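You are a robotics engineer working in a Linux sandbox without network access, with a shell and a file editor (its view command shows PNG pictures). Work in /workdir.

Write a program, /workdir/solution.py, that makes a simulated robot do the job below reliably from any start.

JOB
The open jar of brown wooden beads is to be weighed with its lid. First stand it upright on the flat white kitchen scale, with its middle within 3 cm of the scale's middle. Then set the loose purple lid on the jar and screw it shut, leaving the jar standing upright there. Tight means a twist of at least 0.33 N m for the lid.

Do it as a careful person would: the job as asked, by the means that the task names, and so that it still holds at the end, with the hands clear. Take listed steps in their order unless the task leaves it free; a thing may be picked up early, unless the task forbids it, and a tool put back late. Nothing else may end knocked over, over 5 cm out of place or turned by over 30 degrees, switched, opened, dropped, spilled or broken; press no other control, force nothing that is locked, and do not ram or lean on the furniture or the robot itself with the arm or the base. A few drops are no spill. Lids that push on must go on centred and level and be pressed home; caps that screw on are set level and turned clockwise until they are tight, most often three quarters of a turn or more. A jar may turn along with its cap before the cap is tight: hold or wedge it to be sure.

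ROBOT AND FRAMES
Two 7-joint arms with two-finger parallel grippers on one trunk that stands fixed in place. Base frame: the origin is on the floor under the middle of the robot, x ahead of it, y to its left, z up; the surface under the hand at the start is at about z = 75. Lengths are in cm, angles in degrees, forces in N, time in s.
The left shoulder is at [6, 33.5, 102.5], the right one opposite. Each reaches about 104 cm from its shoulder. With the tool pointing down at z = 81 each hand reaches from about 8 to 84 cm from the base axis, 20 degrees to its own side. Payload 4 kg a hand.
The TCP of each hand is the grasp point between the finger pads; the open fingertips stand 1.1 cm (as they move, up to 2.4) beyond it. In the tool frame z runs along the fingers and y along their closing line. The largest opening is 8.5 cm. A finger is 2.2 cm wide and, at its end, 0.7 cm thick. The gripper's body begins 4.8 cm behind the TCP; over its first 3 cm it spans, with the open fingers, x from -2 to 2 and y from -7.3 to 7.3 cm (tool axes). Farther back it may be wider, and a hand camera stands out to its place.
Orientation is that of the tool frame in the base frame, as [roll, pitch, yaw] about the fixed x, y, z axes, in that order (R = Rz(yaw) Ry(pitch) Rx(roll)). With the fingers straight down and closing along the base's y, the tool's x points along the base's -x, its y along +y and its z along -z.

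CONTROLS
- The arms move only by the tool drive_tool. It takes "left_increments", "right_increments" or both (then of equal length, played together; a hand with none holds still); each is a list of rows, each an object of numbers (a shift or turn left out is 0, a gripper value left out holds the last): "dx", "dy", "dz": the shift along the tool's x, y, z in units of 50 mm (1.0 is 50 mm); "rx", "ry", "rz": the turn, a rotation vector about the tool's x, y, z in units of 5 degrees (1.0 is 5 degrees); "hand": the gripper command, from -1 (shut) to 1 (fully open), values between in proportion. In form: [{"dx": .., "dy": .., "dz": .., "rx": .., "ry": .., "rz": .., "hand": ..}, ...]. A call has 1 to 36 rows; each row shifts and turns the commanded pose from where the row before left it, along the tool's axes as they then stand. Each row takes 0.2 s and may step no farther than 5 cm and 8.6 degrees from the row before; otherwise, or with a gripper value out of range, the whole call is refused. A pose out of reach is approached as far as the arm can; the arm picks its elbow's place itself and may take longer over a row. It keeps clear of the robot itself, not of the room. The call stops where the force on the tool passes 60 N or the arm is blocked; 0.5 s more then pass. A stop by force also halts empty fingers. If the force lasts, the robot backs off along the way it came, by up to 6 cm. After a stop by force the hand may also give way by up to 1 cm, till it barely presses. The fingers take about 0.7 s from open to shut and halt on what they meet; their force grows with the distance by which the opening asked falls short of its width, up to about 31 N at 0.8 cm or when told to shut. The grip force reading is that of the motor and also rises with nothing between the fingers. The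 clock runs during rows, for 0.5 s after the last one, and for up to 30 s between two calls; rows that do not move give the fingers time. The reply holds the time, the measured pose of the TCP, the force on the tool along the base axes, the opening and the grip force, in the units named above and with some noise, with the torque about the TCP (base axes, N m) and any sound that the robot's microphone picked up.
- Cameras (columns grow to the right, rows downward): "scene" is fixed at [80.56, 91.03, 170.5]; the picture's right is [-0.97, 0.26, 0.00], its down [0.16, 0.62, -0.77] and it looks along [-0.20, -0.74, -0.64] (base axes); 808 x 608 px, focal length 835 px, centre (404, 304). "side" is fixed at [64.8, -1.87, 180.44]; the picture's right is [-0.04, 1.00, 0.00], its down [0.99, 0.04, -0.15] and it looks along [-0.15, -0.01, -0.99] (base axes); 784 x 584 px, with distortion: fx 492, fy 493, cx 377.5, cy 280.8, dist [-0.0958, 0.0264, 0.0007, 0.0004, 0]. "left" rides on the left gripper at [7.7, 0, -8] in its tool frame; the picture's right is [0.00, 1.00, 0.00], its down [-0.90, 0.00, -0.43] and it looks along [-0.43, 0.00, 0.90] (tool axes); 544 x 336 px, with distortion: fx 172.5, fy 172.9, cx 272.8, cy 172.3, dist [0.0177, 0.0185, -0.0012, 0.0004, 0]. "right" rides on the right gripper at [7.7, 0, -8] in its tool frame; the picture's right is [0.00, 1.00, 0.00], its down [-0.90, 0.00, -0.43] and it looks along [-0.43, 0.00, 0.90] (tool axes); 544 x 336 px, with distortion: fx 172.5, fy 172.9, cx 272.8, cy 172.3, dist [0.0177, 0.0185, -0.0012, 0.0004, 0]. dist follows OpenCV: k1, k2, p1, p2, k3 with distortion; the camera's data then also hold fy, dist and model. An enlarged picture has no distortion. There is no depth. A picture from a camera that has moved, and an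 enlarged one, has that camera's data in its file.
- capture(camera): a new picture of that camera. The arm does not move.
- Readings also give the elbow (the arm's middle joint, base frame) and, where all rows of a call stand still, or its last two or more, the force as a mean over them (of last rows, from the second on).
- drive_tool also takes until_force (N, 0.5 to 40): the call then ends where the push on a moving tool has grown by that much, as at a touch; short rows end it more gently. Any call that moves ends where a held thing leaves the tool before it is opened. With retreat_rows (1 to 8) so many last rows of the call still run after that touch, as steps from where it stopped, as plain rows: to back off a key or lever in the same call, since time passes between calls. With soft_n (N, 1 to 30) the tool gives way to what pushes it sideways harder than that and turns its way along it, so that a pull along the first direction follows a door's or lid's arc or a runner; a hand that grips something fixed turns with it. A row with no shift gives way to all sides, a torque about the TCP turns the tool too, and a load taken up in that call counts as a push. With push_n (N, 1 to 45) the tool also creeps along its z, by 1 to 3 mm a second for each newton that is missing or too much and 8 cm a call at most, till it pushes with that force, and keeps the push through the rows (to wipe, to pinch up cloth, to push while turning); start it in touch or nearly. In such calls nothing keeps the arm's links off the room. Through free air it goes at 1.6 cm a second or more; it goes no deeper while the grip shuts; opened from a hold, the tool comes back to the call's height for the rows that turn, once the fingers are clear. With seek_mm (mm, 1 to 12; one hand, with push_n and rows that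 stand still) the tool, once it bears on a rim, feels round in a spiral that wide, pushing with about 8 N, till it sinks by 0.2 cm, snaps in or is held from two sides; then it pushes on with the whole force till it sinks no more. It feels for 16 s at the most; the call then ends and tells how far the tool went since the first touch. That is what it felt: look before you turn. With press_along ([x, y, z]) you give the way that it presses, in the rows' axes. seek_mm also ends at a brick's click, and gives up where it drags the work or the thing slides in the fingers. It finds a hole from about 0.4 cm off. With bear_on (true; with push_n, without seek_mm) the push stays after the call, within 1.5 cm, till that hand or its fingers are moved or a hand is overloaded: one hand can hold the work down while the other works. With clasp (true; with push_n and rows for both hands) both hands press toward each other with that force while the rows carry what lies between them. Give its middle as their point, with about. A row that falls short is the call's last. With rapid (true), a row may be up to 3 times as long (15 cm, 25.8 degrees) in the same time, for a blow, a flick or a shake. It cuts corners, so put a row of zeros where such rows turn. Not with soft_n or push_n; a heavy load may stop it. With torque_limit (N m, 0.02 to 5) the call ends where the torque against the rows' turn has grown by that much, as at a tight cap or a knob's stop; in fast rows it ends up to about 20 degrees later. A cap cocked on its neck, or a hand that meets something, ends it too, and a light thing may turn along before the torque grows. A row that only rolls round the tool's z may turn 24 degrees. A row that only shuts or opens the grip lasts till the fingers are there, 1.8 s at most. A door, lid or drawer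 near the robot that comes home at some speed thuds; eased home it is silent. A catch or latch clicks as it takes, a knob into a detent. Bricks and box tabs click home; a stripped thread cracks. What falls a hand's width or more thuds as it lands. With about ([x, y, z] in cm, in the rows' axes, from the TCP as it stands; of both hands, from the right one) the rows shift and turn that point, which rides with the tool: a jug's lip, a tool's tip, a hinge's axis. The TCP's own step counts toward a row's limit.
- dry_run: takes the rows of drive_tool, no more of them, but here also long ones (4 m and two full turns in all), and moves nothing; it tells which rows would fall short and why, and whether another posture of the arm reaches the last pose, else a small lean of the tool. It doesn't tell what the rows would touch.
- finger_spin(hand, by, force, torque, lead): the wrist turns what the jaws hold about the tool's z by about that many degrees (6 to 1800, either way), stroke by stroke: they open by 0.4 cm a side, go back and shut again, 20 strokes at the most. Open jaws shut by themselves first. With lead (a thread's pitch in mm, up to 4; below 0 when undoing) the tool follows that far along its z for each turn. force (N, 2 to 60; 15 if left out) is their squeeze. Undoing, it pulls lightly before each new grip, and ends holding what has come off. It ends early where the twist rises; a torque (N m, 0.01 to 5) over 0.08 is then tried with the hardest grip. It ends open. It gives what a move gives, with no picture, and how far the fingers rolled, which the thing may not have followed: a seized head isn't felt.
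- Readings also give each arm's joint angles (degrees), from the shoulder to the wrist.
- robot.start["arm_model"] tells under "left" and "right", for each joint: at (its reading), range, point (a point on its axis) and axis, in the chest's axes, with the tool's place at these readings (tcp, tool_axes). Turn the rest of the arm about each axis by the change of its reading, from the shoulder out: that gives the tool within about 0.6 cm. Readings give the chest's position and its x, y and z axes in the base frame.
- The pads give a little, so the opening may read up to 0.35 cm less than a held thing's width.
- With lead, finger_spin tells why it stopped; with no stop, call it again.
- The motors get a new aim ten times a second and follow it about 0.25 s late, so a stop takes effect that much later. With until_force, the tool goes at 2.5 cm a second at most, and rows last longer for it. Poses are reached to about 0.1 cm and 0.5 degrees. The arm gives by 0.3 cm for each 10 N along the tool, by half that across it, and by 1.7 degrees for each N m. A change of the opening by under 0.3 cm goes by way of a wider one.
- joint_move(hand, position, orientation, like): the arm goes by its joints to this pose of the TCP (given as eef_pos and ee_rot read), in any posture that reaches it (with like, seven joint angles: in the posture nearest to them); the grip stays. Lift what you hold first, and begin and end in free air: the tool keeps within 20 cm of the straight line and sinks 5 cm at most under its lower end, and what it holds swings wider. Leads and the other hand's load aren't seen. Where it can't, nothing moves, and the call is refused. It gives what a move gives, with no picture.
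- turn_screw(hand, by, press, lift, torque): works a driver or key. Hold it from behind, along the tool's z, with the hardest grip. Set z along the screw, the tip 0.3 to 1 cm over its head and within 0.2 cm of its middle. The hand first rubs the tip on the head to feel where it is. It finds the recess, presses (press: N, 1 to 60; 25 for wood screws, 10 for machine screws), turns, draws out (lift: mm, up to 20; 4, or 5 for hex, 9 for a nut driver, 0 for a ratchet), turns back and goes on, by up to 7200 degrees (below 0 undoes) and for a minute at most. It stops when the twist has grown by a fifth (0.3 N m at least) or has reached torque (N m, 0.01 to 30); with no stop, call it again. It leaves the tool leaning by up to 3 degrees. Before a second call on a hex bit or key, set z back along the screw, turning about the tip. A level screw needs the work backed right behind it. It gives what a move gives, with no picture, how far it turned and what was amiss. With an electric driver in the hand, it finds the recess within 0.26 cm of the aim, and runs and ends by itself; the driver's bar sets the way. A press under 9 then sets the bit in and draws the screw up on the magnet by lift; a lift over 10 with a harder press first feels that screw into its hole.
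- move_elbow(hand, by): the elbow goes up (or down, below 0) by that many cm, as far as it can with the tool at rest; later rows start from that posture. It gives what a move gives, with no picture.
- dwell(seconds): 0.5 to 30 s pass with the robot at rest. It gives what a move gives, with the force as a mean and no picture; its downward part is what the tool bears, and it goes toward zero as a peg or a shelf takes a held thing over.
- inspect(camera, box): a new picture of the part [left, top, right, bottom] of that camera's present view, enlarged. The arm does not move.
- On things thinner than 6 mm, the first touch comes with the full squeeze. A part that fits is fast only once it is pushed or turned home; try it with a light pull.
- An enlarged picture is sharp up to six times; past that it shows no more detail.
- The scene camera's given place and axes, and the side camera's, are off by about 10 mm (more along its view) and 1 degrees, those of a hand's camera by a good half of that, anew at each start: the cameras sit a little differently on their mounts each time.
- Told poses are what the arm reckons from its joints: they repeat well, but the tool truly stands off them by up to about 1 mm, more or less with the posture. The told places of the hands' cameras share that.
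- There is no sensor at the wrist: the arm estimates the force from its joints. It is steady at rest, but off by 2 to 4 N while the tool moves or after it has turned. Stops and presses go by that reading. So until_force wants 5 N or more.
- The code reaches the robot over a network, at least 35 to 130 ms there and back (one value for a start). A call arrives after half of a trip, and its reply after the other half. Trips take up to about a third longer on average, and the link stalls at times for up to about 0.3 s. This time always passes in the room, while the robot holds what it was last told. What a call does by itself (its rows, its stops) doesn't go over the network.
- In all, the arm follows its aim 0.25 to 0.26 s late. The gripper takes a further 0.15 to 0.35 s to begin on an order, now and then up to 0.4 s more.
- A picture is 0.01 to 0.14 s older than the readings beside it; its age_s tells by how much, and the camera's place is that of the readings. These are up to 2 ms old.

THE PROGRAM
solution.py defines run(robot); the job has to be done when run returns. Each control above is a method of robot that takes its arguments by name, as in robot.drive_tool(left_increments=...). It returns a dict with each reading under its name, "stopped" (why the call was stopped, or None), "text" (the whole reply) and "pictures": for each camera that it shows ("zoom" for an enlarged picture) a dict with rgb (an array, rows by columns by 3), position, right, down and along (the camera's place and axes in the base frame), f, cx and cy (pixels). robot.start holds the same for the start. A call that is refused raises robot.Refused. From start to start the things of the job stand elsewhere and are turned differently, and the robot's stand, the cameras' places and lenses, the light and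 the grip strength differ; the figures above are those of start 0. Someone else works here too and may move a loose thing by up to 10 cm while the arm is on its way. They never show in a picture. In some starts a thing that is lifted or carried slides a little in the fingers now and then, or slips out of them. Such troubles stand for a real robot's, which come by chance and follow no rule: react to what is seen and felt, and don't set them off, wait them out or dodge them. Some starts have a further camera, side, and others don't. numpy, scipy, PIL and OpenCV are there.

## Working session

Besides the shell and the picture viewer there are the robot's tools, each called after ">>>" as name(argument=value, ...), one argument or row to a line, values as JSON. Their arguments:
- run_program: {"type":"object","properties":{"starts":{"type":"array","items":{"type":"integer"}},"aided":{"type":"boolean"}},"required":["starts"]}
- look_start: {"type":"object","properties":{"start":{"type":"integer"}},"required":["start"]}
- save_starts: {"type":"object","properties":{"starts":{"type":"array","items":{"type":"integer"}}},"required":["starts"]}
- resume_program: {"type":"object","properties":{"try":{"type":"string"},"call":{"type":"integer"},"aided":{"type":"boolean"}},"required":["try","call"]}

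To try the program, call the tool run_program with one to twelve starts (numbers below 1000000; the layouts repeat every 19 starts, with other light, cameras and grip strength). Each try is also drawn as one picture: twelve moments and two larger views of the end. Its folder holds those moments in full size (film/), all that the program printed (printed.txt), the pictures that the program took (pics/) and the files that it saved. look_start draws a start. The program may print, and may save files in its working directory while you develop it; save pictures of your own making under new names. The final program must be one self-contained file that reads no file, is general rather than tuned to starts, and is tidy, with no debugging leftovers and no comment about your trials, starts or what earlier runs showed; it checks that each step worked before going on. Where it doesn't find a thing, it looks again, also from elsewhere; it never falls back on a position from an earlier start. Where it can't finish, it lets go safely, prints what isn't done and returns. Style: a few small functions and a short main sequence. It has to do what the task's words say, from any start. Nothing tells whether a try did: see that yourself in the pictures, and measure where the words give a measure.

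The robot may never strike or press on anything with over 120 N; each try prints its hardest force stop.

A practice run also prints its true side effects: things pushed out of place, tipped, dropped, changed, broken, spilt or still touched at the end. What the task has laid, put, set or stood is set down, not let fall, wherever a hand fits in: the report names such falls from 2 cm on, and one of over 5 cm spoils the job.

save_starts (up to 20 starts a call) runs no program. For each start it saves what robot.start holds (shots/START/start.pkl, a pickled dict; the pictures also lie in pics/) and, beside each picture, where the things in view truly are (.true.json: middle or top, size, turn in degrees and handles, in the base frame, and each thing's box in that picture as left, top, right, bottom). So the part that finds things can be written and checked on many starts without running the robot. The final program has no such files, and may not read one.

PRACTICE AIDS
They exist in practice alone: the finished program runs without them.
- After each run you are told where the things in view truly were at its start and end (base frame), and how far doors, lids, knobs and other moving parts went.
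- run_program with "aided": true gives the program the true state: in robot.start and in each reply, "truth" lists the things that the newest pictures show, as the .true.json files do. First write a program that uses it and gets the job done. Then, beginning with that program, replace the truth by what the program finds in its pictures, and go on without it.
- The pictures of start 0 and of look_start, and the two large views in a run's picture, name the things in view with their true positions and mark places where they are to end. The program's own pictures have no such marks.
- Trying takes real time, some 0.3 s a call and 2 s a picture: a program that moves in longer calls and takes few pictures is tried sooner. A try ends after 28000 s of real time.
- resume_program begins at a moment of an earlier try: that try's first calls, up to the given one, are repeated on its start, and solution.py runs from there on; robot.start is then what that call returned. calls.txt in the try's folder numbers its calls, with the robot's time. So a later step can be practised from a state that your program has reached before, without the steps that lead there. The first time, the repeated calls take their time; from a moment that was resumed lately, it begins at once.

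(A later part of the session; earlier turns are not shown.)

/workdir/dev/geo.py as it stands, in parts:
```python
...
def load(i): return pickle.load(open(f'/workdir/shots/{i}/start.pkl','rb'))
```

View /workdir/start0/pics/000_scene.png

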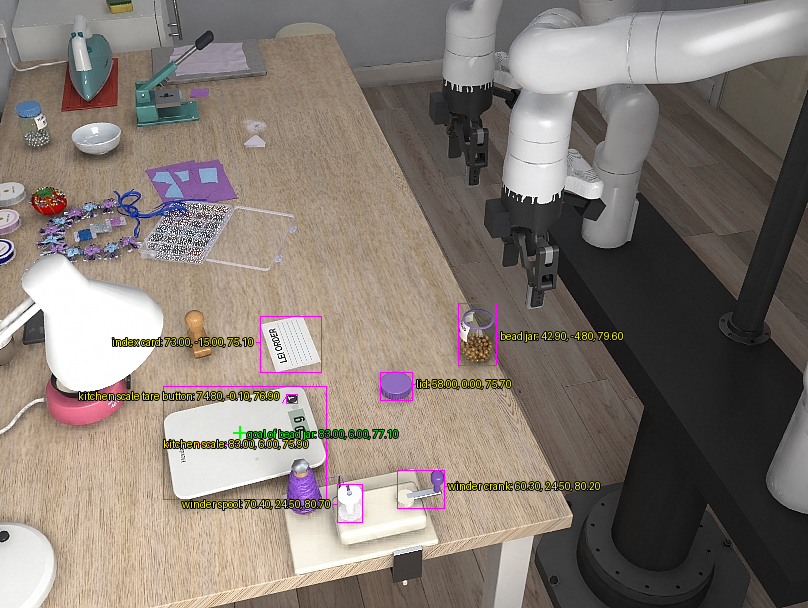

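```bash
cd /workdir; cat tab.py; python3 tab.py 2>/dev/null | head -60; ls runs/007_start0 runs/007_start0/pics | head -60; cat runs/007_start0/printed.txt | head -120
```

```text
import pickle,json,glob,sys
for i in range(19):
    s=pickle.load(open(f'shots/{i}/start.pkl','rb'))
    T={}
    for f in glob.glob(f'shots/{i}/pics/*.true.json'):
        for t in json.load(open(f))['things']: T[t['name']]=t
    print(i, list(s['pictures']), s['left_eef_pos'], s['right_eef_pos'], s['left_ee_rot'], s['chest position'], s['pictures']['scene']['position'], s['pictures']['scene']['rgb'].shape)
    for n,t in T.items():
        print('    ',n,t['centre'],t.get('size'),t.get('yaw'),t.get('tilt'),t.get('foot_top_z'))
0 ['scene', 'right', 'left', 'side'] [44.14, 12.81, 104.52] [43.21, -15.7, 105.39] [-180.0, 0.0, 180.0] [-0.0, 0.0, 102.49] [ 80.56  91.03 170.5 ] (608, 808, 3)
     bead jar [42.9, -4.8, 79.6] [6.0, 6.0, 9.3] 62.0 0 [75.0, 84.3]
     kitchen scale [83.0, 6.0, 75.9] [17.0, 22.0, 1.8] -86.0 0 [75.0, 76.8]
     winder crank [60.3, 24.5, 80.2] None None None None
     lid [58.0, 0.0, 75.7] [5.1, 5.1, 1.5] -90.0 0 [75.0, 76.5]
     winder spool [70.4, 24.5, 80.7] None None None None
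     index card [73.0, -15.0, 75.1] [12.7, 7.6, 0.2] -85.0 0 [75.0, 75.2]
     kitchen scale tare button [74.8, -0.1, 76.9] None None None None
1 ['scene', 'right', 'left', 'side'] [45.13, 8.79, 107.93] [48.75, -24.18, 107.35] [180.0, 0.0, 180.0] [-0.01, -0.01, 102.48] [111.11 -50.8  136.05] (608, 808, 3)
     bead jar [60.5, -21.2, 79.6] [6.0, 6.0, 9.3] -60.0 0 [75.0, 84.3]
     kitchen scale [83.0, 16.0, 75.9] [17.0, 22.0, 1.8] -86.0 0 [75.0, 76.8]
     lid [58.0, 10.0, 75.7] [5.1, 5.1, 1.5] -90.0 0 [75.0, 76.5]
     left bead box latch [71.4, -29.2, 75.6] None None None None
     right bead box latch [67.2, -38.4, 75.6] None None None None
     winder crank [60.3, 34.5, 80.2] None None None None
     kitchen scale tare button [74.8, 9.9, 76.9] None None None None
     bead box lid [75.7, -36.7, 76.1] None None None None
     index card [73.0, -5.0, 75.1] [12.7, 7.6, 0.2] -85.0 0 [75.0, 75.2]
2 ['scene', 'right', 'left', 'side'] [45.39, 7.93, 103.11] [42.96, -33.34, 111.28] [-180.0, 0.1, -179.8] [0.0, 0.01, 102.49] [106.68   8.07 151.36] (608, 808, 3)
     bead jar [55.6, -28.4, 79.6] [6.0, 6.0, 9.3] 152.0 0 [75.0, 84.3]
     kitchen scale [70.6, 9.4, 75.9] [17.0, 22.0, 1.8] 167.0 0 [75.0, 76.8]
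     lid [53.0, 5.0, 75.7] [5.1, 5.1, 1.5] -90.0 0 [75.0, 76.5]
     winder crank [55.3, 29.5, 80.2] None None None None
     kitchen scale tare button [67.1, 19.0, 76.9] None None None None
     winder spool [65.4, 29.5, 80.7] None None None None
     index card [68.0, -10.0, 75.1] [12.7, 7.6, 0.2] -85.0 0 [75.0, 75.2]
     right bead box latch [62.2, -43.4, 75.6] None None None None
     left bead box latch [66.4, -34.2, 75.6] None None None None
3 ['scene', 'right', 'left', 'side'] [37.63, -1.41, 105.48] [47.91, -40.44, 106.73] [180.0, 0.0, 180.0] [-0.01, -0.01, 102.48] [ 99.83 -29.19 161.41] (608, 808, 3)
     bead jar [52.8, -38.4, 79.6] [6.0, 6.0, 9.3] 43.0 0 [75.0, 84.3]
     kitchen scale [73.0, 6.0, 75.9] [17.0, 22.0, 1.8] -86.0 0 [75.0, 76.8]
     lid [48.0, 0.0, 75.7] [5.1, 5.1, 1.5] -90.0 0 [75.0, 76.5]
     right bead box latch [57.3, -48.3, 75.6] None None None None
     left bead box latch [61.5, -39.2, 75.6] None None None None
     bead box lid [65.7, -46.7, 76.1] None None None None
     winder crank [50.3, 24.5, 80.2] None None None None
     kitchen scale tare button [64.8, -0.1, 76.9] None None None None
     index card [63.0, -15.0, 75.1] [12.7, 7.6, 0.2] -85.0 0 [75.0, 75.2]
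     winder spool [60.4, 24.5, 80.7] None None None None
     bead box [78.2, -52.4, 76.0] [18.4, 13.1, 2.1] -115.0 0 [75.0, 77.1]
4 ['scene', 'right', 'left', 'side'] [43.98, 13.43, 110.39] [40.27, -22.2, 109.62] [-180.0, -0.1, 179.7] [-0.01, -0.0, 102.47] [100.06  56.52 143.65] (608, 808, 3)
     bead jar [51.6, -23.0, 79.6] [6.0, 6.0, 9.3] 111.0 0 [75.0, 84.3]
     kitchen scale [83.0, 16.0, 75.9] [17.0, 22.0, 1.8] -86.0 0 [75.0, 76.8]
     lid [58.0, 10.0, 75.7] [5.1, 5.1, 1.5] -90.0 0 [75.0, 76.5]
     winder crank [60.3, 34.5, 80.2] None None None None
     winder spool [70.4, 34.5, 80.7] None None None None
5 ['scene', 'right', 'left', 'side'] [51.26, 17.97, 102.15] [49.93, -21.52, 105.21] [180.0, -0.1, 179.9] [-0.01, -0.0, 102.48] [ 76.19 -97.74 150.8 ] (608, 808, 3)
     bead jar [63.4, -4.5, 79.6] [6.0, 6.0, 9.3] -153.0 0 [75.0, 84.3]
     kitchen scale [83.0, 16.0, 75.9] [17.0, 22.0, 1.8] -86.0 0 [75.0, 76.8]
     lid [58.0, 10.0, 75.7] [5.1, 5.1, 1.5] -90.0 0 [75.0, 76.5]
     winder crank [60.3, 34.5, 80.2] None None None None
     winder spool [70.4, 34.5, 80.7] None None None None
     kitchen scale tare button [74.8, 9.9, 76.9] None None None None
     left bead box latch [71.4, -29.2, 75.6] None None None None
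     right bead box latch [67.2, -38.4, 75.6] None None None None
     index card [73.0, -5.0, 75.1] [12.7, 7.6, 0.2] -85.0 0 [75.0, 75.2]
     bead box lid [75.7, -36.7, 76.1] None None None None
6 ['scene', 'right', 'left', 'side'] [41.68, 19.44, 111.91] [47.66, -26.16, 103.73] [-179.9, 0.1, 180.0] [-0.01, 0.01, 102.47] [ 93.47  33.9  142.17] (608, 808, 3)
     bead jar [35.9, -5.5, 79.6] [6.0, 6.0, 9.3] 6.0 0 [75.0, 84.3]
     kitchen scale [63.0, 9.8, 75.9] [17.0, 22.0, 1.8] -4.0 0 [75.0, 76.8]
runs/007_start0:
calls.txt
film
film.png
pics
printed.txt
solution.py

runs/007_start0/pics:
109_right.json
109_right.png
114_right.json
114_right.png
118_right.json
118_right.png
122_right.json
122_right.png
127_right.json
127_right.png
131_right.json
131_right.png
136_right.json
136_right.png
140_right.json
140_right.png
145_right.json
145_right.png
149_right.json
149_right.png
153_right.json
153_right.png
158_right.json
158_right.png
162_right.json
162_right.png
167_right.json
167_right.png
171_right.json
171_right.png
175_right.json
175_right.png
180_right.json
180_right.png
184_right.json
184_right.png
188_right.json
188_right.png
0 azL -24.3 azR 65.0 TL [-0.04, -0.04] TR [-0.28, -0.26] [(42.0, 0), (68.0, 0)] 5.08 []
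1 azL -26.7 azR 65.0 TL [0.0, -0.08] TR [-0.15, -0.03] [(42.0, 0), (66.0, 0)] 5.08 []
2 azL -29.2 azR 64.9 TL [0.07, 0.0] TR [-0.36, -0.19] [(42.0, 0), (64.0, 0)] 5.08 []
3 azL -31.5 azR 64.9 TL [0.17, 0.04] TR [-0.34, -0.25] [(42.0, 0), (61.0, 0)] 5.08 []
4 azL -34.3 azR 64.8 TL [0.19, 0.24] TR [-0.34, -0.47] [(41.0, 0), (59.0, 0)] 5.08 []
5 azL -36.4 azR 64.6 TL [0.37, 0.26] TR [-0.42, -0.35] [(41.0, 0), (56.0, 0)] 5.08 []
6 azL -38.8 azR 64.4 TL [0.41, 0.48] TR [-0.35, -0.34] [(41.0, 0), (54.0, 0)] 5.08 []
7 azL -41.1 azR 64.4 TL [0.48, 0.45] TR [-0.53, -0.64] [(41.0, 0), (52.0, 0)] 5.08 []
8 azL -43.5 azR 64.3 TL [0.33, 0.36] TR [-0.61, -0.72] [(41.0, 0), (49.0, 0)] 5.08 []
9 azL -45.7 azR 64.2 TL [0.56, 0.55] TR [-0.72, -0.78] [(41.0, 0), (47.0, 0)] 5.08 []
10 azL -48.3 azR 64.2 TL [0.52, 0.59] TR [-0.86, -0.68] [(41.0, 0), (45.0, 0)] 5.08 []
11 azL -50.9 azR 64.1 TL [0.47, 0.49] TR [-0.79, -0.82] [(41.0, 0), (42.0, 0)] 5.08 []
12 azL -53.2 azR 64.1 TL [0.4, 0.4] TR [-0.74, -0.74] [(41.0, 0), (40.0, 0)] 5.08 []
13 azL -54.9 azR 63.3 TL [0.87, 0.77] TR [-1.24, -1.24] [(40.0, 0), (38.0, 0)] 5.08 []
14 azL -57.8 azR 63.6 TL [0.63, 0.61] TR [-1.16, -1.16] [(40.0, 0), (38.0, 0)] 5.04 []
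15 azL -60.2 azR 63.4 TL [0.91, 0.89] TR [-1.02, -1.0] [(40.0, 0), (38.0, 0)] 5.0 []
16 azL -62.5 azR 63.3 TL [0.9, 0.86] TR [-1.19, -1.19] [(39.0, 0), (38.0, 0)] 5.0 []
17 azL -64.9 azR 63.3 TL [0.91, 0.9] TR [-1.19, -1.18] [(38.0, 0), (36.0, 0)] 5.0 []
18 azL -67.3 azR 63.3 TL [1.04, 1.01] TR [-1.21, -1.17] [(36.0, 0), (34.0, 0)] 5.0 []
```

View /workdir/start0/pics/000_left.png

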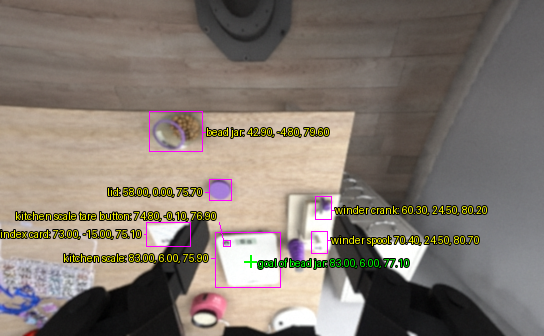

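```bash
cd /workdir; cat solution.py | sed -n '68,200p'; python3 -c "
import pickle
S=pickle.load(open('shots/0/start.pkl','rb'))
print(S.keys()); print({k:(v if k!='rgb' else v.shape) for k,v in S['pictures']['left'].items()}); print(S['text'][:1500])
"
```

```text
def turn_rows(R, deg, n, sink=0.0):
    a = R.T @ UP
    r = a * deg / n / 5; d = -a * sink / n / 5
    return [dict(zip(('dx', 'dy', 'dz', 'rx', 'ry', 'rz'), map(float, [*d, *r]))) for _ in range(n)]

def azim(R): return np.degrees(np.arctan2(R[1, 1], R[0, 1])) + 90

def run(robot):
    b = Bot(robot)
    ring = np.array([83.15, 6, 85.0])
    r = b.r
    for k in range(19):
        p, R = pose(r, 'left')
        about = [float(a) for a in R.T @ (ring - p)]
        r = robot.drive_tool(left_increments=turn_rows(R, -2.5, 3), about=about)
        txt = [l for l in r['text'].split('\n') if not l.startswith(('left', 'right', 'chest', 'clock'))]
        T = [robot.dwell(seconds=0.5) for _ in range(2)]
        r = T[-1]
        c = robot.capture(camera='right')
        y = [(t['yaw'], t['tilt']) for t in c['truth'] if t['name'] in ('bead jar', 'lid')]
        print(k, 'azL %.1f azR %.1f' % (azim(pose(r, 'left')[1]), azim(pose(r, 'right')[1])), 'TL', [t['left_ft_torque'][2] for t in T], 'TR', [t['right_ft_torque'][2] for t in T], y, r['left_gripper_width'], txt)
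dict_keys(['stopped', 'text', 'clock', 'left_eef_pos', 'left_ee_rot', 'left_contact_force', 'left_ft_torque', 'left_gripper_width', 'left_grasp_force', 'left_joint angles', 'left_elbow', 'right_eef_pos', 'right_ee_rot', 'right_contact_force', 'right_ft_torque', 'right_gripper_width', 'right_grasp_force', 'right_joint angles', 'right_elbow', 'chest position', 'chest axes', 'pictures', 'arm_model'])
{'position': array([ 36.44,  12.87, 112.44]), 'right': array([ 6.e-04,  1.e+00, -6.e-04]), 'down': array([ 9.033e-01, -3.000e-04,  4.291e-01]), 'along': array([ 4.291e-01, -9.000e-04, -9.033e-01]), 'f': 172.5, 'cx': 272.8, 'cy': 172.3, 'fy': 172.9, 'dist': array([ 0.0177,  0.0185, -0.0012,  0.0004,  0.    ]), 'model': 'radial', 'age_s': 0.034, 'rgb': (336, 544, 3)}
clock: 0.0
left_eef_pos: [44.14, 12.81, 104.52]
left_ee_rot: [-180.0, 0.0, 180.0]
left_contact_force: [0.0, 0.0, 0.0]
left_ft_torque: [0.0, 0.0, 0.0]
left_gripper_width: 8.53
left_grasp_force: 0.0
left_joint angles: [2.0, 21.4, -37.4, 84.8, 13.1, 78.2, 139.9]
left_elbow: [21.02, 33.11, 141.8]
right_eef_pos: [43.21, -15.7, 105.39]
right_ee_rot: [180.0, 0.0, 180.0]
right_contact_force: [0.0, 0.0, 0.0]
right_ft_torque: [0.0, 0.0, 0.0]
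right_gripper_width: 8.53
right_grasp_force: 0.1
right_joint angles: [-6.4, 19.2, -43.3, 87.4, 13.3, 78.6, 142.1]
right_elbow: [19.29, -35.19, 142.41]
chest position: [-0.0, 0.0, 102.49]
chest axes: [[1.0, 0.0, 0.0], [0.0, 1.0, 0.0], [0.0, 0.0, 1.0]]
```

```bash
cd /workdir; python3 - <<'E'
import pickle,json,glob
for i in range(39):
    s=pickle.load(open(f'shots/{i}/start.pkl','rb'))
    T={}
    for f in glob.glob(f'shots/{i}/pics/*.true.json'):
        for t in json.load(open(f))['things']: T[t['name']]=t
    g=lambda n:T[n]['centre'][:2] if n in T else None
    print(i, 'side' if 'side' in s['pictures'] else '    ', 'L',[round(a) for a in s['left_eef_pos']],'R',[round(a) for a in s['right_eef_pos']],'jar',g('bead jar'),'lid',g('lid'),'scale',g('kitchen scale'),T['kitchen scale']['yaw'],'tare',g('kitchen scale tare button'), [round(a) for a in s['left_joint angles']],[round(a) for a in s['right_joint angles']])
E
for d in 004 005 006; do echo "#### $d"; sed -n '/^def run/,$p' runs/${d}_start0/solution.py; done
```

```text
0 side L [44, 13, 105] R [43, -16, 105] jar [42.9, -4.8] lid [58.0, 0.0] scale [83.0, 6.0] -86.0 tare [74.8, -0.1] [2, 21, -37, 85, 13, 78, 140] [-6, 19, -43, 87, 13, 79, 142]
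1 side L [45, 9, 108] R [49, -24, 107] jar [60.5, -21.2] lid [58.0, 10.0] scale [83.0, 16.0] -86.0 tare [74.8, 9.9] [18, 22, -21, 74, 8, 85, 142] [-28, 31, -68, 79, 29, 88, 142]
2 side L [45, 8, 103] R [43, -33, 111] jar [55.6, -28.4] lid [53.0, 5.0] scale [70.6, 9.4] 167.0 tare [67.1, 19.0] [16, 25, -26, 80, 11, 77, 138] [120, -34, 80, 88, 34, 97, 143]
3 side L [38, -1, 105] R [48, -40, 107] jar [52.8, -38.4] lid [48.0, 0.0] scale [73.0, 6.0] -86.0 tare [64.8, -0.1] [33, 24, -23, 77, 9, 81, 125] [29, 21, 57, 85, -18, 83, -151]
4 side L [44, 13, 110] R [40, -22, 110] jar [51.6, -23.0] lid [58.0, 10.0] scale [83.0, 16.0] -86.0 tare None [7, 18, -29, 77, 9, 88, 145] [-38, 19, -75, 89, 19, 86, 142]
5 side L [51, 18, 102] R [50, -22, 105] jar [63.4, -4.5] lid [58.0, 10.0] scale [83.0, 16.0] -86.0 tare [74.8, 9.9] [-3, 28, -34, 79, 16, 78, 149] [-20, 30, -58, 79, 25, 84, 143]
6 side L [42, 19, 112] R [48, -26, 104] jar [35.9, -5.5] lid [48.0, 5.0] scale [63.0, 9.8] -4.0 tare [68.0, 0.9] [-29, 23, -74, 81, 22, 92, 137] [-34, 33, -72, 87, 31, 83, 141]
7 side L [51, 20, 104] R [44, -14, 109] jar [50.6, -4.4] lid [53.0, 5.0] scale [78.0, 11.0] -86.0 tare [69.8, 4.9] [-14, 30, -51, 78, 24, 82, 143] [3, 18, -33, 80, 10, 85, 144]
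8 side L [45, 9, 111] R [48, -39, 103] jar [50.4, -33.7] lid [53.0, 5.0] scale [78.0, 11.0] -86.0 tare [69.8, 4.9] [17, 22, -24, 69, 9, 91, 141] [36, 25, 66, 91, -24, 79, -148]
9 side L [43, 17, 111] R [41, -22, 111] jar [42.6, -8.8] lid [53.0, 5.0] scale [78.0, 11.0] -86.0 tare None [-8, 16, -43, 80, 11, 88, 146] [-38, 25, -85, 86, 25, 92, 135]
10 side L [45, 10, 113] R [46, -28, 104] jar [60.5, -20.4] lid [53.0, 10.0] scale [78.0, 16.0] -86.0 tare [69.8, 9.9] [17, 20, -21, 68, 7, 93, 144] [-40, 32, -76, 90, 32, 83, 142]
11 side L [54, 6, 109] R [39, -24, 111] jar [41.6, -28.1] lid [48.0, 10.0] scale [73.0, 16.0] -86.0 tare [64.8, 9.9] [21, 35, -19, 51, 11, 95, 145] [-48, 22, -88, 89, 22, 90, 140]
12 side L [44, 12, 105] R [40, -22, 110] jar [33.3, -10.1] lid [48.0, 5.0] scale [73.0, 11.0] -86.0 tare [64.8, 4.9] [6, 22, -33, 82, 12, 80, 140] [-40, 26, -87, 88, 26, 91, 133]
13 side L [45, 9, 111] R [41, -20, 110] jar [39.1, -13.3] lid [53.0, 0.0] scale [78.0, 6.0] -86.0 tare [69.8, -0.1] [17, 22, -22, 70, 8, 90, 142] [-30, 22, -72, 86, 20, 87, 138]
14 side L [43, 17, 109] R [51, -19, 102] jar [52.1, -7.6] lid [53.0, 5.0] scale [78.0, 11.0] -86.0 tare [69.8, 4.9] [-1, 15, -32, 84, 8, 84, 149] [-12, 30, -47, 81, 22, 79, 144]
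15 side L [45, 7, 111] R [45, -42, 107] jar [55.2, -37.3] lid [58.0, 0.0] scale [83.0, 6.0] -86.0 tare None [21, 23, -20, 67, 8, 91, 141] [36, 22, 72, 88, -21, 85, -144]
16 side L [44, 15, 105] R [46, -29, 104] jar [53.6, -18.3] lid [53.0, 10.0] scale [78.0, 16.0] -86.0 tare [69.8, 9.9] [-4, 20, -42, 86, 14, 79, 141] [-43, 32, -78, 92, 32, 82, 142]
17 side L [51, 17, 103] R [48, -26, 106] jar [56.7, -16.8] lid [53.0, 10.0] scale [78.0, 16.0] -86.0 tare [69.8, 9.9] [-4, 29, -39, 77, 18, 80, 146] [-34, 34, -76, 84, 33, 88, 139]
18 side L [50, 21, 105] R [42, -18, 108] jar [56.9, -3.9] lid [58.0, 5.0] scale [83.0, 11.0] -86.0 tare [74.8, 4.9] [-10, 25, -38, 79, 15, 82, 152] [-15, 18, -52, 86, 14, 83, 143]
19 side L [52, 16, 103] R [41, -21, 112] jar [42.9, -4.8] lid [58.0, 0.0] scale [83.0, 6.0] -86.0 tare [74.8, -0.1] [-3, 31, -41, 76, 20, 80, 144] [-33, 21, -74, 83, 20, 91, 140]
20 side L [43, 15, 108] R [45, -31, 108] jar [60.5, -21.2] lid [58.0, 10.0] scale [83.0, 16.0] -86.0 tare [74.8, 9.9] [-5, 18, -42, 82, 12, 84, 143] [-48, 33, -86, 87, 33, 90, 143]
21 side L [45, 10, 107] R [44, -31, 107] jar [55.6, -28.4] lid [53.0, 5.0] scale [70.6, 9.4] 167.0 tare [67.1, 19.0] [17, 21, -21, 77, 7, 84, 143] [-49, 35, -89, 89, 35, 90, 141]
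22 side L [38, -2, 105] R [44, -53, 109] jar [52.8, -38.4] lid [48.0, 0.0] scale [73.0, 6.0] -86.0 tare [64.8, -0.1] [33, 24, -23, 76, 9, 81, 124] [1, 18, 41, 81, -12, 85, -141]
23 side L [43, 16, 109] R [44, -32, 111] jar [51.6, -23.0] lid [58.0, 10.0] scale [83.0, 16.0] -86.0 tare None [9, 15, -22, 83, 6, 83, 150] [-52, 28, -86, 84, 28, 93, 149]
24 side L [50, 22, 105] R [43, -15, 108] jar [63.4, -4.5] lid [58.0, 10.0] scale [83.0, 16.0] -86.0 tare [74.8, 9.9] [-11, 24, -38, 81, 15, 80, 153] [-4, 19, -41, 83, 12, 83, 142]
25 side L [44, 14, 107] R [43, -15, 106] jar [35.9, -5.5] lid [48.0, 5.0] scale [63.0, 9.8] -4.0 tare [68.0, 0.9] [0, 19, -38, 83, 12, 82, 142] [-4, 19, -42, 85, 13, 81, 142]
26 side L [49, 24, 106] R [49, -24, 103] jar [50.6, -4.4] lid [53.0, 5.0] scale [78.0, 11.0] -86.0 tare [69.8, 4.9] [-4, 19, -21, 83, 7, 80, 162] [-27, 30, -62, 86, 27, 80, 144]
27 side L [37, 5, 104] R [47, -48, 104] jar [50.4, -33.7] lid [53.0, 5.0] scale [78.0, 11.0] -86.0 tare [69.8, 4.9] [24, 18, -26, 88, 8, 76, 130] [18, 23, 55, 87, -19, 79, -141]
28 side L [51, 18, 104] R [51, -18, 103] jar [42.6, -8.8] lid [53.0, 5.0] scale [78.0, 11.0] -86.0 tare [69.8, 4.9] [-11, 31, -49, 76, 23, 83, 143] [-10, 31, -46, 78, 22, 80, 143]
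29 side L [45, 10, 105] R [44, -31, 108] jar [60.5, -20.4] lid [53.0, 10.0] scale [78.0, 16.0] -86.0 tare [69.8, 9.9] [16, 22, -22, 79, 8, 80, 142] [-49, 32, -86, 87, 32, 91, 144]
30 side L [53, 14, 103] R [49, -39, 102] jar [41.6, -28.1] lid [48.0, 10.0] scale [73.0, 16.0] -86.0 tare [64.8, 9.9] [0, 33, -40, 72, 21, 83, 142] [39, 35, 81, 90, -35, 84, -136]
31 side L [52, 17, 103] R [46, -28, 110] jar [33.3, -10.1] lid [48.0, 5.0] scale [73.0, 11.0] -86.0 tare [64.8, 4.9] [-8, 32, -48, 76, 24, 82, 141] [-38, 26, -70, 80, 24, 90, 150]
32 side L [45, 10, 105] R [46, -28, 103] jar [39.1, -13.3] lid [53.0, 0.0] scale [78.0, 6.0] -86.0 tare [69.8, -0.1] [6, 24, -36, 81, 14, 80, 137] [-41, 33, -76, 91, 32, 82, 142]
33 side L [42, 19, 110] R [48, -25, 108] jar [52.1, -7.6] lid [53.0, 5.0] scale [78.0, 11.0] -86.0 tare None [-27, 24, -74, 83, 23, 90, 135] [-29, 30, -69, 80, 28, 88, 143]
34 side L [46, 6, 112] R [42, -46, 107] jar [55.2, -37.3] lid [58.0, 0.0] scale [83.0, 6.0] -86.0 tare None [25, 24, -16, 63, 6, 94, 141] [19, 13, 50, 91, -10, 81, -148]
35 side L [44, 13, 105] R [42, -19, 110] jar [53.6, -18.3] lid [53.0, 10.0] scale [78.0, 16.0] -86.0 tare [69.8, 9.9] [1, 21, -37, 85, 13, 78, 141] [-24, 18, -61, 84, 16, 87, 143]
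36 side L [44, 12, 104] R [39, -24, 112] jar [56.7, -16.8] lid [53.0, 10.0] scale [78.0, 16.0] -86.0 tare [69.8, 9.9] [3, 22, -38, 85, 14, 77, 139] [-46, 25, -92, 88, 26, 93, 135]
37 side L [42, 18, 110] R [43, -17, 110] jar [56.9, -3.9] lid [58.0, 5.0] scale [83.0, 11.0] -86.0 tare None [-8, 14, -38, 84, 9, 86, 149] [-11, 17, -47, 81, 12, 87, 144]
38 side L [44, 14, 109] R [43, -18, 107] jar [42.9, -4.8] lid [58.0, 0.0] scale [83.0, 6.0] -86.0 tare None [6, 18, -29, 79, 9, 85, 145] [-12, 17, -46, 87, 12, 81, 145]
#### 004
def run(robot):
    b = Bot(robot)
    p, R = pose(b.r, 'right')
    for k in range(1, 7):
        b.go('right', p + 0.5 * k * UP, R, step=0.25)
        b.truth(robot.capture(camera='right'))
#### 005
def run(robot):
    b = Bot(robot)
    c = robot.capture(camera='side')
    jar, lid, scale = (thing(c, n) for n in ('bead jar', 'lid', 'kitchen scale'))
    az = 85
    R = hand_axes(az, 80)
    for k in range(3):
        g = np.array([*jar[:2], 80.0]) - 0.3 * R[:, 2]
        b.grip('right', 8.5)
        b.go('right', g, R, step=1)
        b.grip('right', 0)
        b.go('right', g + 2.8 * UP, step=0.7)
        jar = thing(robot.capture(camera='right'), 'bead jar')
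        print(jar)
        if jar[2] > 82: break
    b.snap('right', jar + 3.2 * UP, tag='ringheld')
    R = hand_axes(65, 80)
    g = np.array([*scale[:2], 81.8]) - 0.3 * R[:, 2]
    b.go('right', g + 1.0 * UP, R, step=2, turn=3)
    b.truth(robot.capture(camera='right'))
    b.go('right', g - 0.1 * UP, R, step=0.2, until_force=5)
    b.grip('right', 8.5)
    ring = np.array([*scale[:2], 84.6])
    b.snap('right', ring, tag='ring')
    b.go('right', g - 7 * heading(65), R, step=2)
    b.snap('right', ring, tag='ring')
    for az, lean, up in ((-100, 35, 12), (-100, 35, 4), (-60, 10, 4), (-25, 35, 4), (-60, 35, 4)):
        R = hand_axes(az, lean)
        g = np.array([*lid[:2], 75.2]) - 0.2 * heading(az) - R @ [-1.1, 0, 2.14]
        b.go('left', g + up * UP, R)
        b.snap('left', lid, tag='lid')
    b.grip('left', 7)
    b.go('left', g + 0.3 * UP, R, step=1)
    b.snap('left', lid, tag='lid')
    b.go('left', g, R, step=1)
    b.grip('left', 0)
    b.snap('left', lid, tag='lidgripped')
    b.go('left', g + 13 * UP, R, step=1.5)
    b.snap('left', lid + 13 * UP, tag='lidheld')
    jar = thing(robot.capture(camera='right'), 'bead jar')
    R = hand_axes(65, 80)
    b.go('right', np.array([*jar[:2], 81.8]) - 0.8 * R[:, 2], R, step=2)
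    b.grip('right', 0)
    az = -22
    R = hand_axes(az, 35)
    g = np.array([*jar[:2], 86.1 + 0.2]) - 0.2 * heading(az) - R @ [-1.1, 0, 2.14]
    b.go('left', g + 2 * UP - 7 * heading(az), R, step=3)
    b.snap('left', ring, tag='ring')
    b.snap('right', ring, tag='ring')
    b.go('left', g + 0.6 * UP, R, step=1)
    b.snap('right', ring + 1.5 * UP, half=5, tag='both')
    robot.inspect(camera='scene', box=[150, 300, 350, 470])
#### 006
def run(robot):
    b = Bot(robot)
    p, R = pose(b.r, 'left')
    b.log('rest', robot.dwell(seconds=1))
    b.go('left', p - 2.2 * UP, R, step=0.1, until_force=5)
    b.log('rest', robot.dwell(seconds=1))
    ring = np.array([83.15, 6, 85.0])
    b.snap('right', ring, tag='set')
    for k in range(7):
        p, R = pose(b.r, 'left')
        about = [float(a) for a in R.T @ (ring - p)]
        r = b.log('stroke %d' % k, robot.drive_tool(left_increments=turn_rows(R, -48, 16, 0.05), about=about, torque_limit=0.6))
        b.log('rest', robot.dwell(seconds=1))
        b.snap('right', ring, tag='turned')
        if r['stopped']: break
        b.log('open', robot.drive_tool(left_increments=[{'hand': 6.3 / 8.5 * 2 - 1}]))
        p, R = pose(b.r, 'left')
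        about = [float(a) for a in R.T @ (ring - p)]
        b.log('back', robot.drive_tool(left_increments=turn_rows(R, 48, 7), about=about), ('left',))
        b.grip('left', 0)
```

```bash
cd /workdir; for d in 002 003; do echo "#### $d"; sed -n '/^def run/,$p' runs/${d}_start0/solution.py; done; cut -c1-230 runs/004_start0/printed.txt | head -70; python3 -c "
import pickle
S=pickle.load(open('shots/0/start.pkl','rb'))
print(S['arm_model']['left']['range'])
"
```

```text
#### 002
def run(robot):
    r = robot.start
    p, R = pose(r, 'left')
    r = robot.joint_move(hand='left', position=[45, 35, 105], orientation=euler(hand_axes(-20, 35)))
    show('jm left', r)
    p, R = pose(r, 'right')
    R1 = hand_axes(65, 90)
    d = robot.dry_run(right_increments=rows_to(p, R, np.array([62., -2, 110]), R1))
    print(d)
    r = robot.joint_move(hand='right', position=[62, -2, 110], orientation=euler(R1))
    show('jm right', r)
    r = robot.drive_tool(right_increments=[{'hand': 6 / 8.5 * 2 - 1}])
    show('grip', r)
    z = robot.inspect(camera='side', box=[230, 230, 470, 410])
    print({k: v for k, v in z['pictures']['zoom'].items() if k != 'rgb'}, z['pictures']['zoom']['rgb'].shape, z.keys())
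    pickle.dump((r, z), open('top.pkl', 'wb'))
    r = robot.drive_tool(right_increments=[{'rz': 3}] * 6)
    show('roll', r)
    z = robot.inspect(camera='side', box=[230, 230, 470, 410])
    pickle.dump((r, z), open('side.pkl', 'wb'))
    z = robot.inspect(camera='left', box=[180, 60, 360, 240])
    print({k: v for k, v in z['pictures']['zoom'].items() if k != 'rgb'}, z['pictures']['zoom']['rgb'].shape)
    z = robot.capture(camera='left')
    print(z['text'])
    z = robot.inspect(camera='left', box=[0, 0, 544, 336])
    print({k: v for k, v in z['pictures']['zoom'].items() if k != 'rgb'}, z['pictures']['zoom']['rgb'].shape)
    z = robot.inspect(camera='left', box=[250, 100, 300, 130])
    print({k: v for k, v in z['pictures']['zoom'].items() if k != 'rgb'}, z['pictures']['zoom']['rgb'].shape)
    z = robot.inspect(camera='side', box=[335, 222, 400, 280])
    z = robot.inspect(camera='scene', box=[440, 290, 515, 380])
#### 003
def run(robot):
    b = Bot(robot)
    jar, lid, scale = (thing(b.r, n) for n in ('bead jar', 'lid', 'kitchen scale'))
    b.jm('left', [52, 24, 105], hand_axes(-20, 35), [10, 10, 0, 100, 0, 30, 0])
    az = 85
    R = hand_axes(az, 80)
    g = np.array([*jar[:2], 80.0]) - 0.8 * R[:, 2]
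    ring = np.array([*jar[:2], 82.8])
    b.jm('right', g - 10 * heading(az) + 18 * UP, R, [-20, 45, 0, 120, 110, -80, 0])
    b.snap('right', ring, tag='ring')
    b.go('right', g - 8 * heading(az), R)
    b.snap('right', ring, tag='ring')
    b.go('right', g, R, step=2)
    b.snap('right', ring, tag='ring')
    b.grip('right', 0)
    b.go('right', g + 4 * UP, step=1)
    b.snap('right', ring + 4 * UP, tag='ringheld')
    R = hand_axes(65, 80)
    g = np.array([*scale[:2], 81.8]) - 0.8 * R[:, 2]
    b.go('right', g + 2.2 * UP, R, step=2, turn=3)
    b.go('right', g + 0.5 * UP, R, step=1)
    b.go('right', g - 0.5 * UP, R, step=0.2, until_force=5)
    b.grip('right', 8.5)
    ring = np.array([*scale[:2], 84.6])
    b.snap('right', ring, tag='ring')
    b.go('right', g - 7 * heading(65), R, step=2)
    b.snap('right', ring, tag='ring')
    for az, back, up in ((-70, 0, 12), (-70, 0, 4), (-30, 0, 4), (10, 0, 4)):
        R = hand_axes(az, 35)
        g = np.array([*lid[:2], 75.2]) - 0.2 * heading(az) - R @ [-1.1, 0, 2.14]
        b.go('left', g + up * UP, R)
        b.snap('left', lid, tag='lid')
    b.grip('left', 7)
    b.go('left', g, R, step=1)
    b.snap('left', lid, tag='lid')
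    b.grip('left', 0)
    b.snap('left', lid, tag='lidgripped')
    b.go('left', g + 14 * UP, R, step=2)
    b.snap('left', lid + 14 * UP, tag='lidheld')
    R = hand_axes(65, 80)
    b.go('right', np.array([*scale[:2], 81.8]) - 0.8 * R[:, 2], R, step=2)
    b.grip('right', 0)
    az = -22
    R = hand_axes(az, 35)
    g = np.array([*scale[:2], 86.1 + 0.2]) - 0.2 * heading(az) - R @ [-1.1, 0, 2.14]
    b.go('left', g + 3 * UP - 7 * heading(az), R, step=3)
    b.snap('left', ring, tag='ring')
    b.snap('right', ring, tag='ring')
    b.go('left', g + 0.6 * UP, R, step=1)
    b.snap('right', ring + 1.5 * UP, half=5, tag='both')
    robot.inspect(camera='scene', box=[150, 300, 350, 470])
== go t 22.5  
    r [42.78, -5.56, 80.58] az 84.8 lean 79.7 F [1.0, 1.2, -6.6] T [1.16, 0.02, -0.13] w 5.92 31.1 q [-9, 70, -5, 120, 90, -75, 10]
    truth {'name': 'bead jar', 'centre': [42.8, -4.8, 80.1], 'yaw': 62.0, 'tilt': 0, 'foot_top_z': [75.5, 84.8]}
    truth {'name': 'lid', 'centre': [58.0, 0.0, 75.7], 'yaw': -90.0, 'tilt': 0, 'foot_top_z': [75.0, 76.5]}
== go t 23.7  
    r [42.88, -5.57, 81.13] az 84.8 lean 79.7 F [0.6, 0.3, -6.5] T [1.04, 0.03, -0.17] w 5.92 31.0 q [-9, 69, -5, 120, 90, -75, 10]
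    truth {'name': 'bead jar', 'centre': [42.9, -4.8, 80.7], 'yaw': 62.0, 'tilt': 0, 'foot_top_z': [76.0, 85.3]}
    truth {'name': 'lid', 'centre': [58.0, 0.0, 75.7], 'yaw': -90.0, 'tilt': 0, 'foot_top_z': [75.0, 76.5]}
== go t 24.7  
    r [42.8, -5.48, 81.62] az 84.8 lean 79.8 F [-0.3, 0.4, -5.1] T [0.99, 0.19, -0.29] w 5.96 0.0 q [-9, 68, -5, 121, 90, -75, 9]
    truth {'name': 'bead jar', 'centre': [42.8, -4.7, 79.6], 'yaw': 65.0, 'tilt': 0, 'foot_top_z': [75.0, 84.3]}
    truth {'name': 'lid', 'centre': [58.0, 0.0, 75.7], 'yaw': -90.0, 'tilt': 0, 'foot_top_z': [75.0, 76.5]}
== go t 26.1  
    r [42.86, -5.53, 82.02] az 84.8 lean 79.7 F [0.8, -0.3, -6.1] T [1.07, 0.07, -0.18] w 5.88 30.3 q [-9, 68, -5, 121, 90, -75, 9]
    truth {'name': 'bead jar', 'centre': [42.9, -4.8, 80.1], 'yaw': 65.0, 'tilt': 0, 'foot_top_z': [75.4, 84.7]}
    truth {'name': 'lid', 'centre': [58.0, 0.0, 75.7], 'yaw': -90.0, 'tilt': 0, 'foot_top_z': [75.0, 76.5]}
== go t 27.4  
    r [42.81, -5.52, 82.6] az 84.8 lean 79.7 F [1.6, 0.9, -5.9] T [0.88, 0.1, 0.05] w 5.88 30.0 q [-9, 67, -5, 121, 90, -75, 8]
    truth {'name': 'bead jar', 'centre': [42.9, -4.8, 80.6], 'yaw': 65.0, 'tilt': 0, 'foot_top_z': [76.0, 85.3]}
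    truth {'name': 'lid', 'centre': [58.0, 0.0, 75.7], 'yaw': -90.0, 'tilt': 0, 'foot_top_z': [75.0, 76.5]}
== go t 28.3  
    r [42.83, -5.6, 83.06] az 84.8 lean 80.3 F [1.8, 1.3, -6.1] T [1.02, 0.12, -0.01] w 5.88 30.4 q [-10, 67, -6, 121, 90, -75, 8]
    truth {'name': 'bead jar', 'centre': [42.8, -4.8, 81.1], 'yaw': 65.0, 'tilt': 1, 'foot_top_z': [76.4, 85.8]}
    truth {'name': 'lid', 'centre': [58.0, 0.0, 75.7], 'yaw': -90.0, 'tilt': 0, 'foot_top_z': [75.0, 76.5]}
[[-175.0, 175.0], [-126.0, 126.0], [-175.0, 175.0], [2.0, 145.0], [-175.0, 175.0], [-117.0, 117.0], [-175.0, 175.0]]
```

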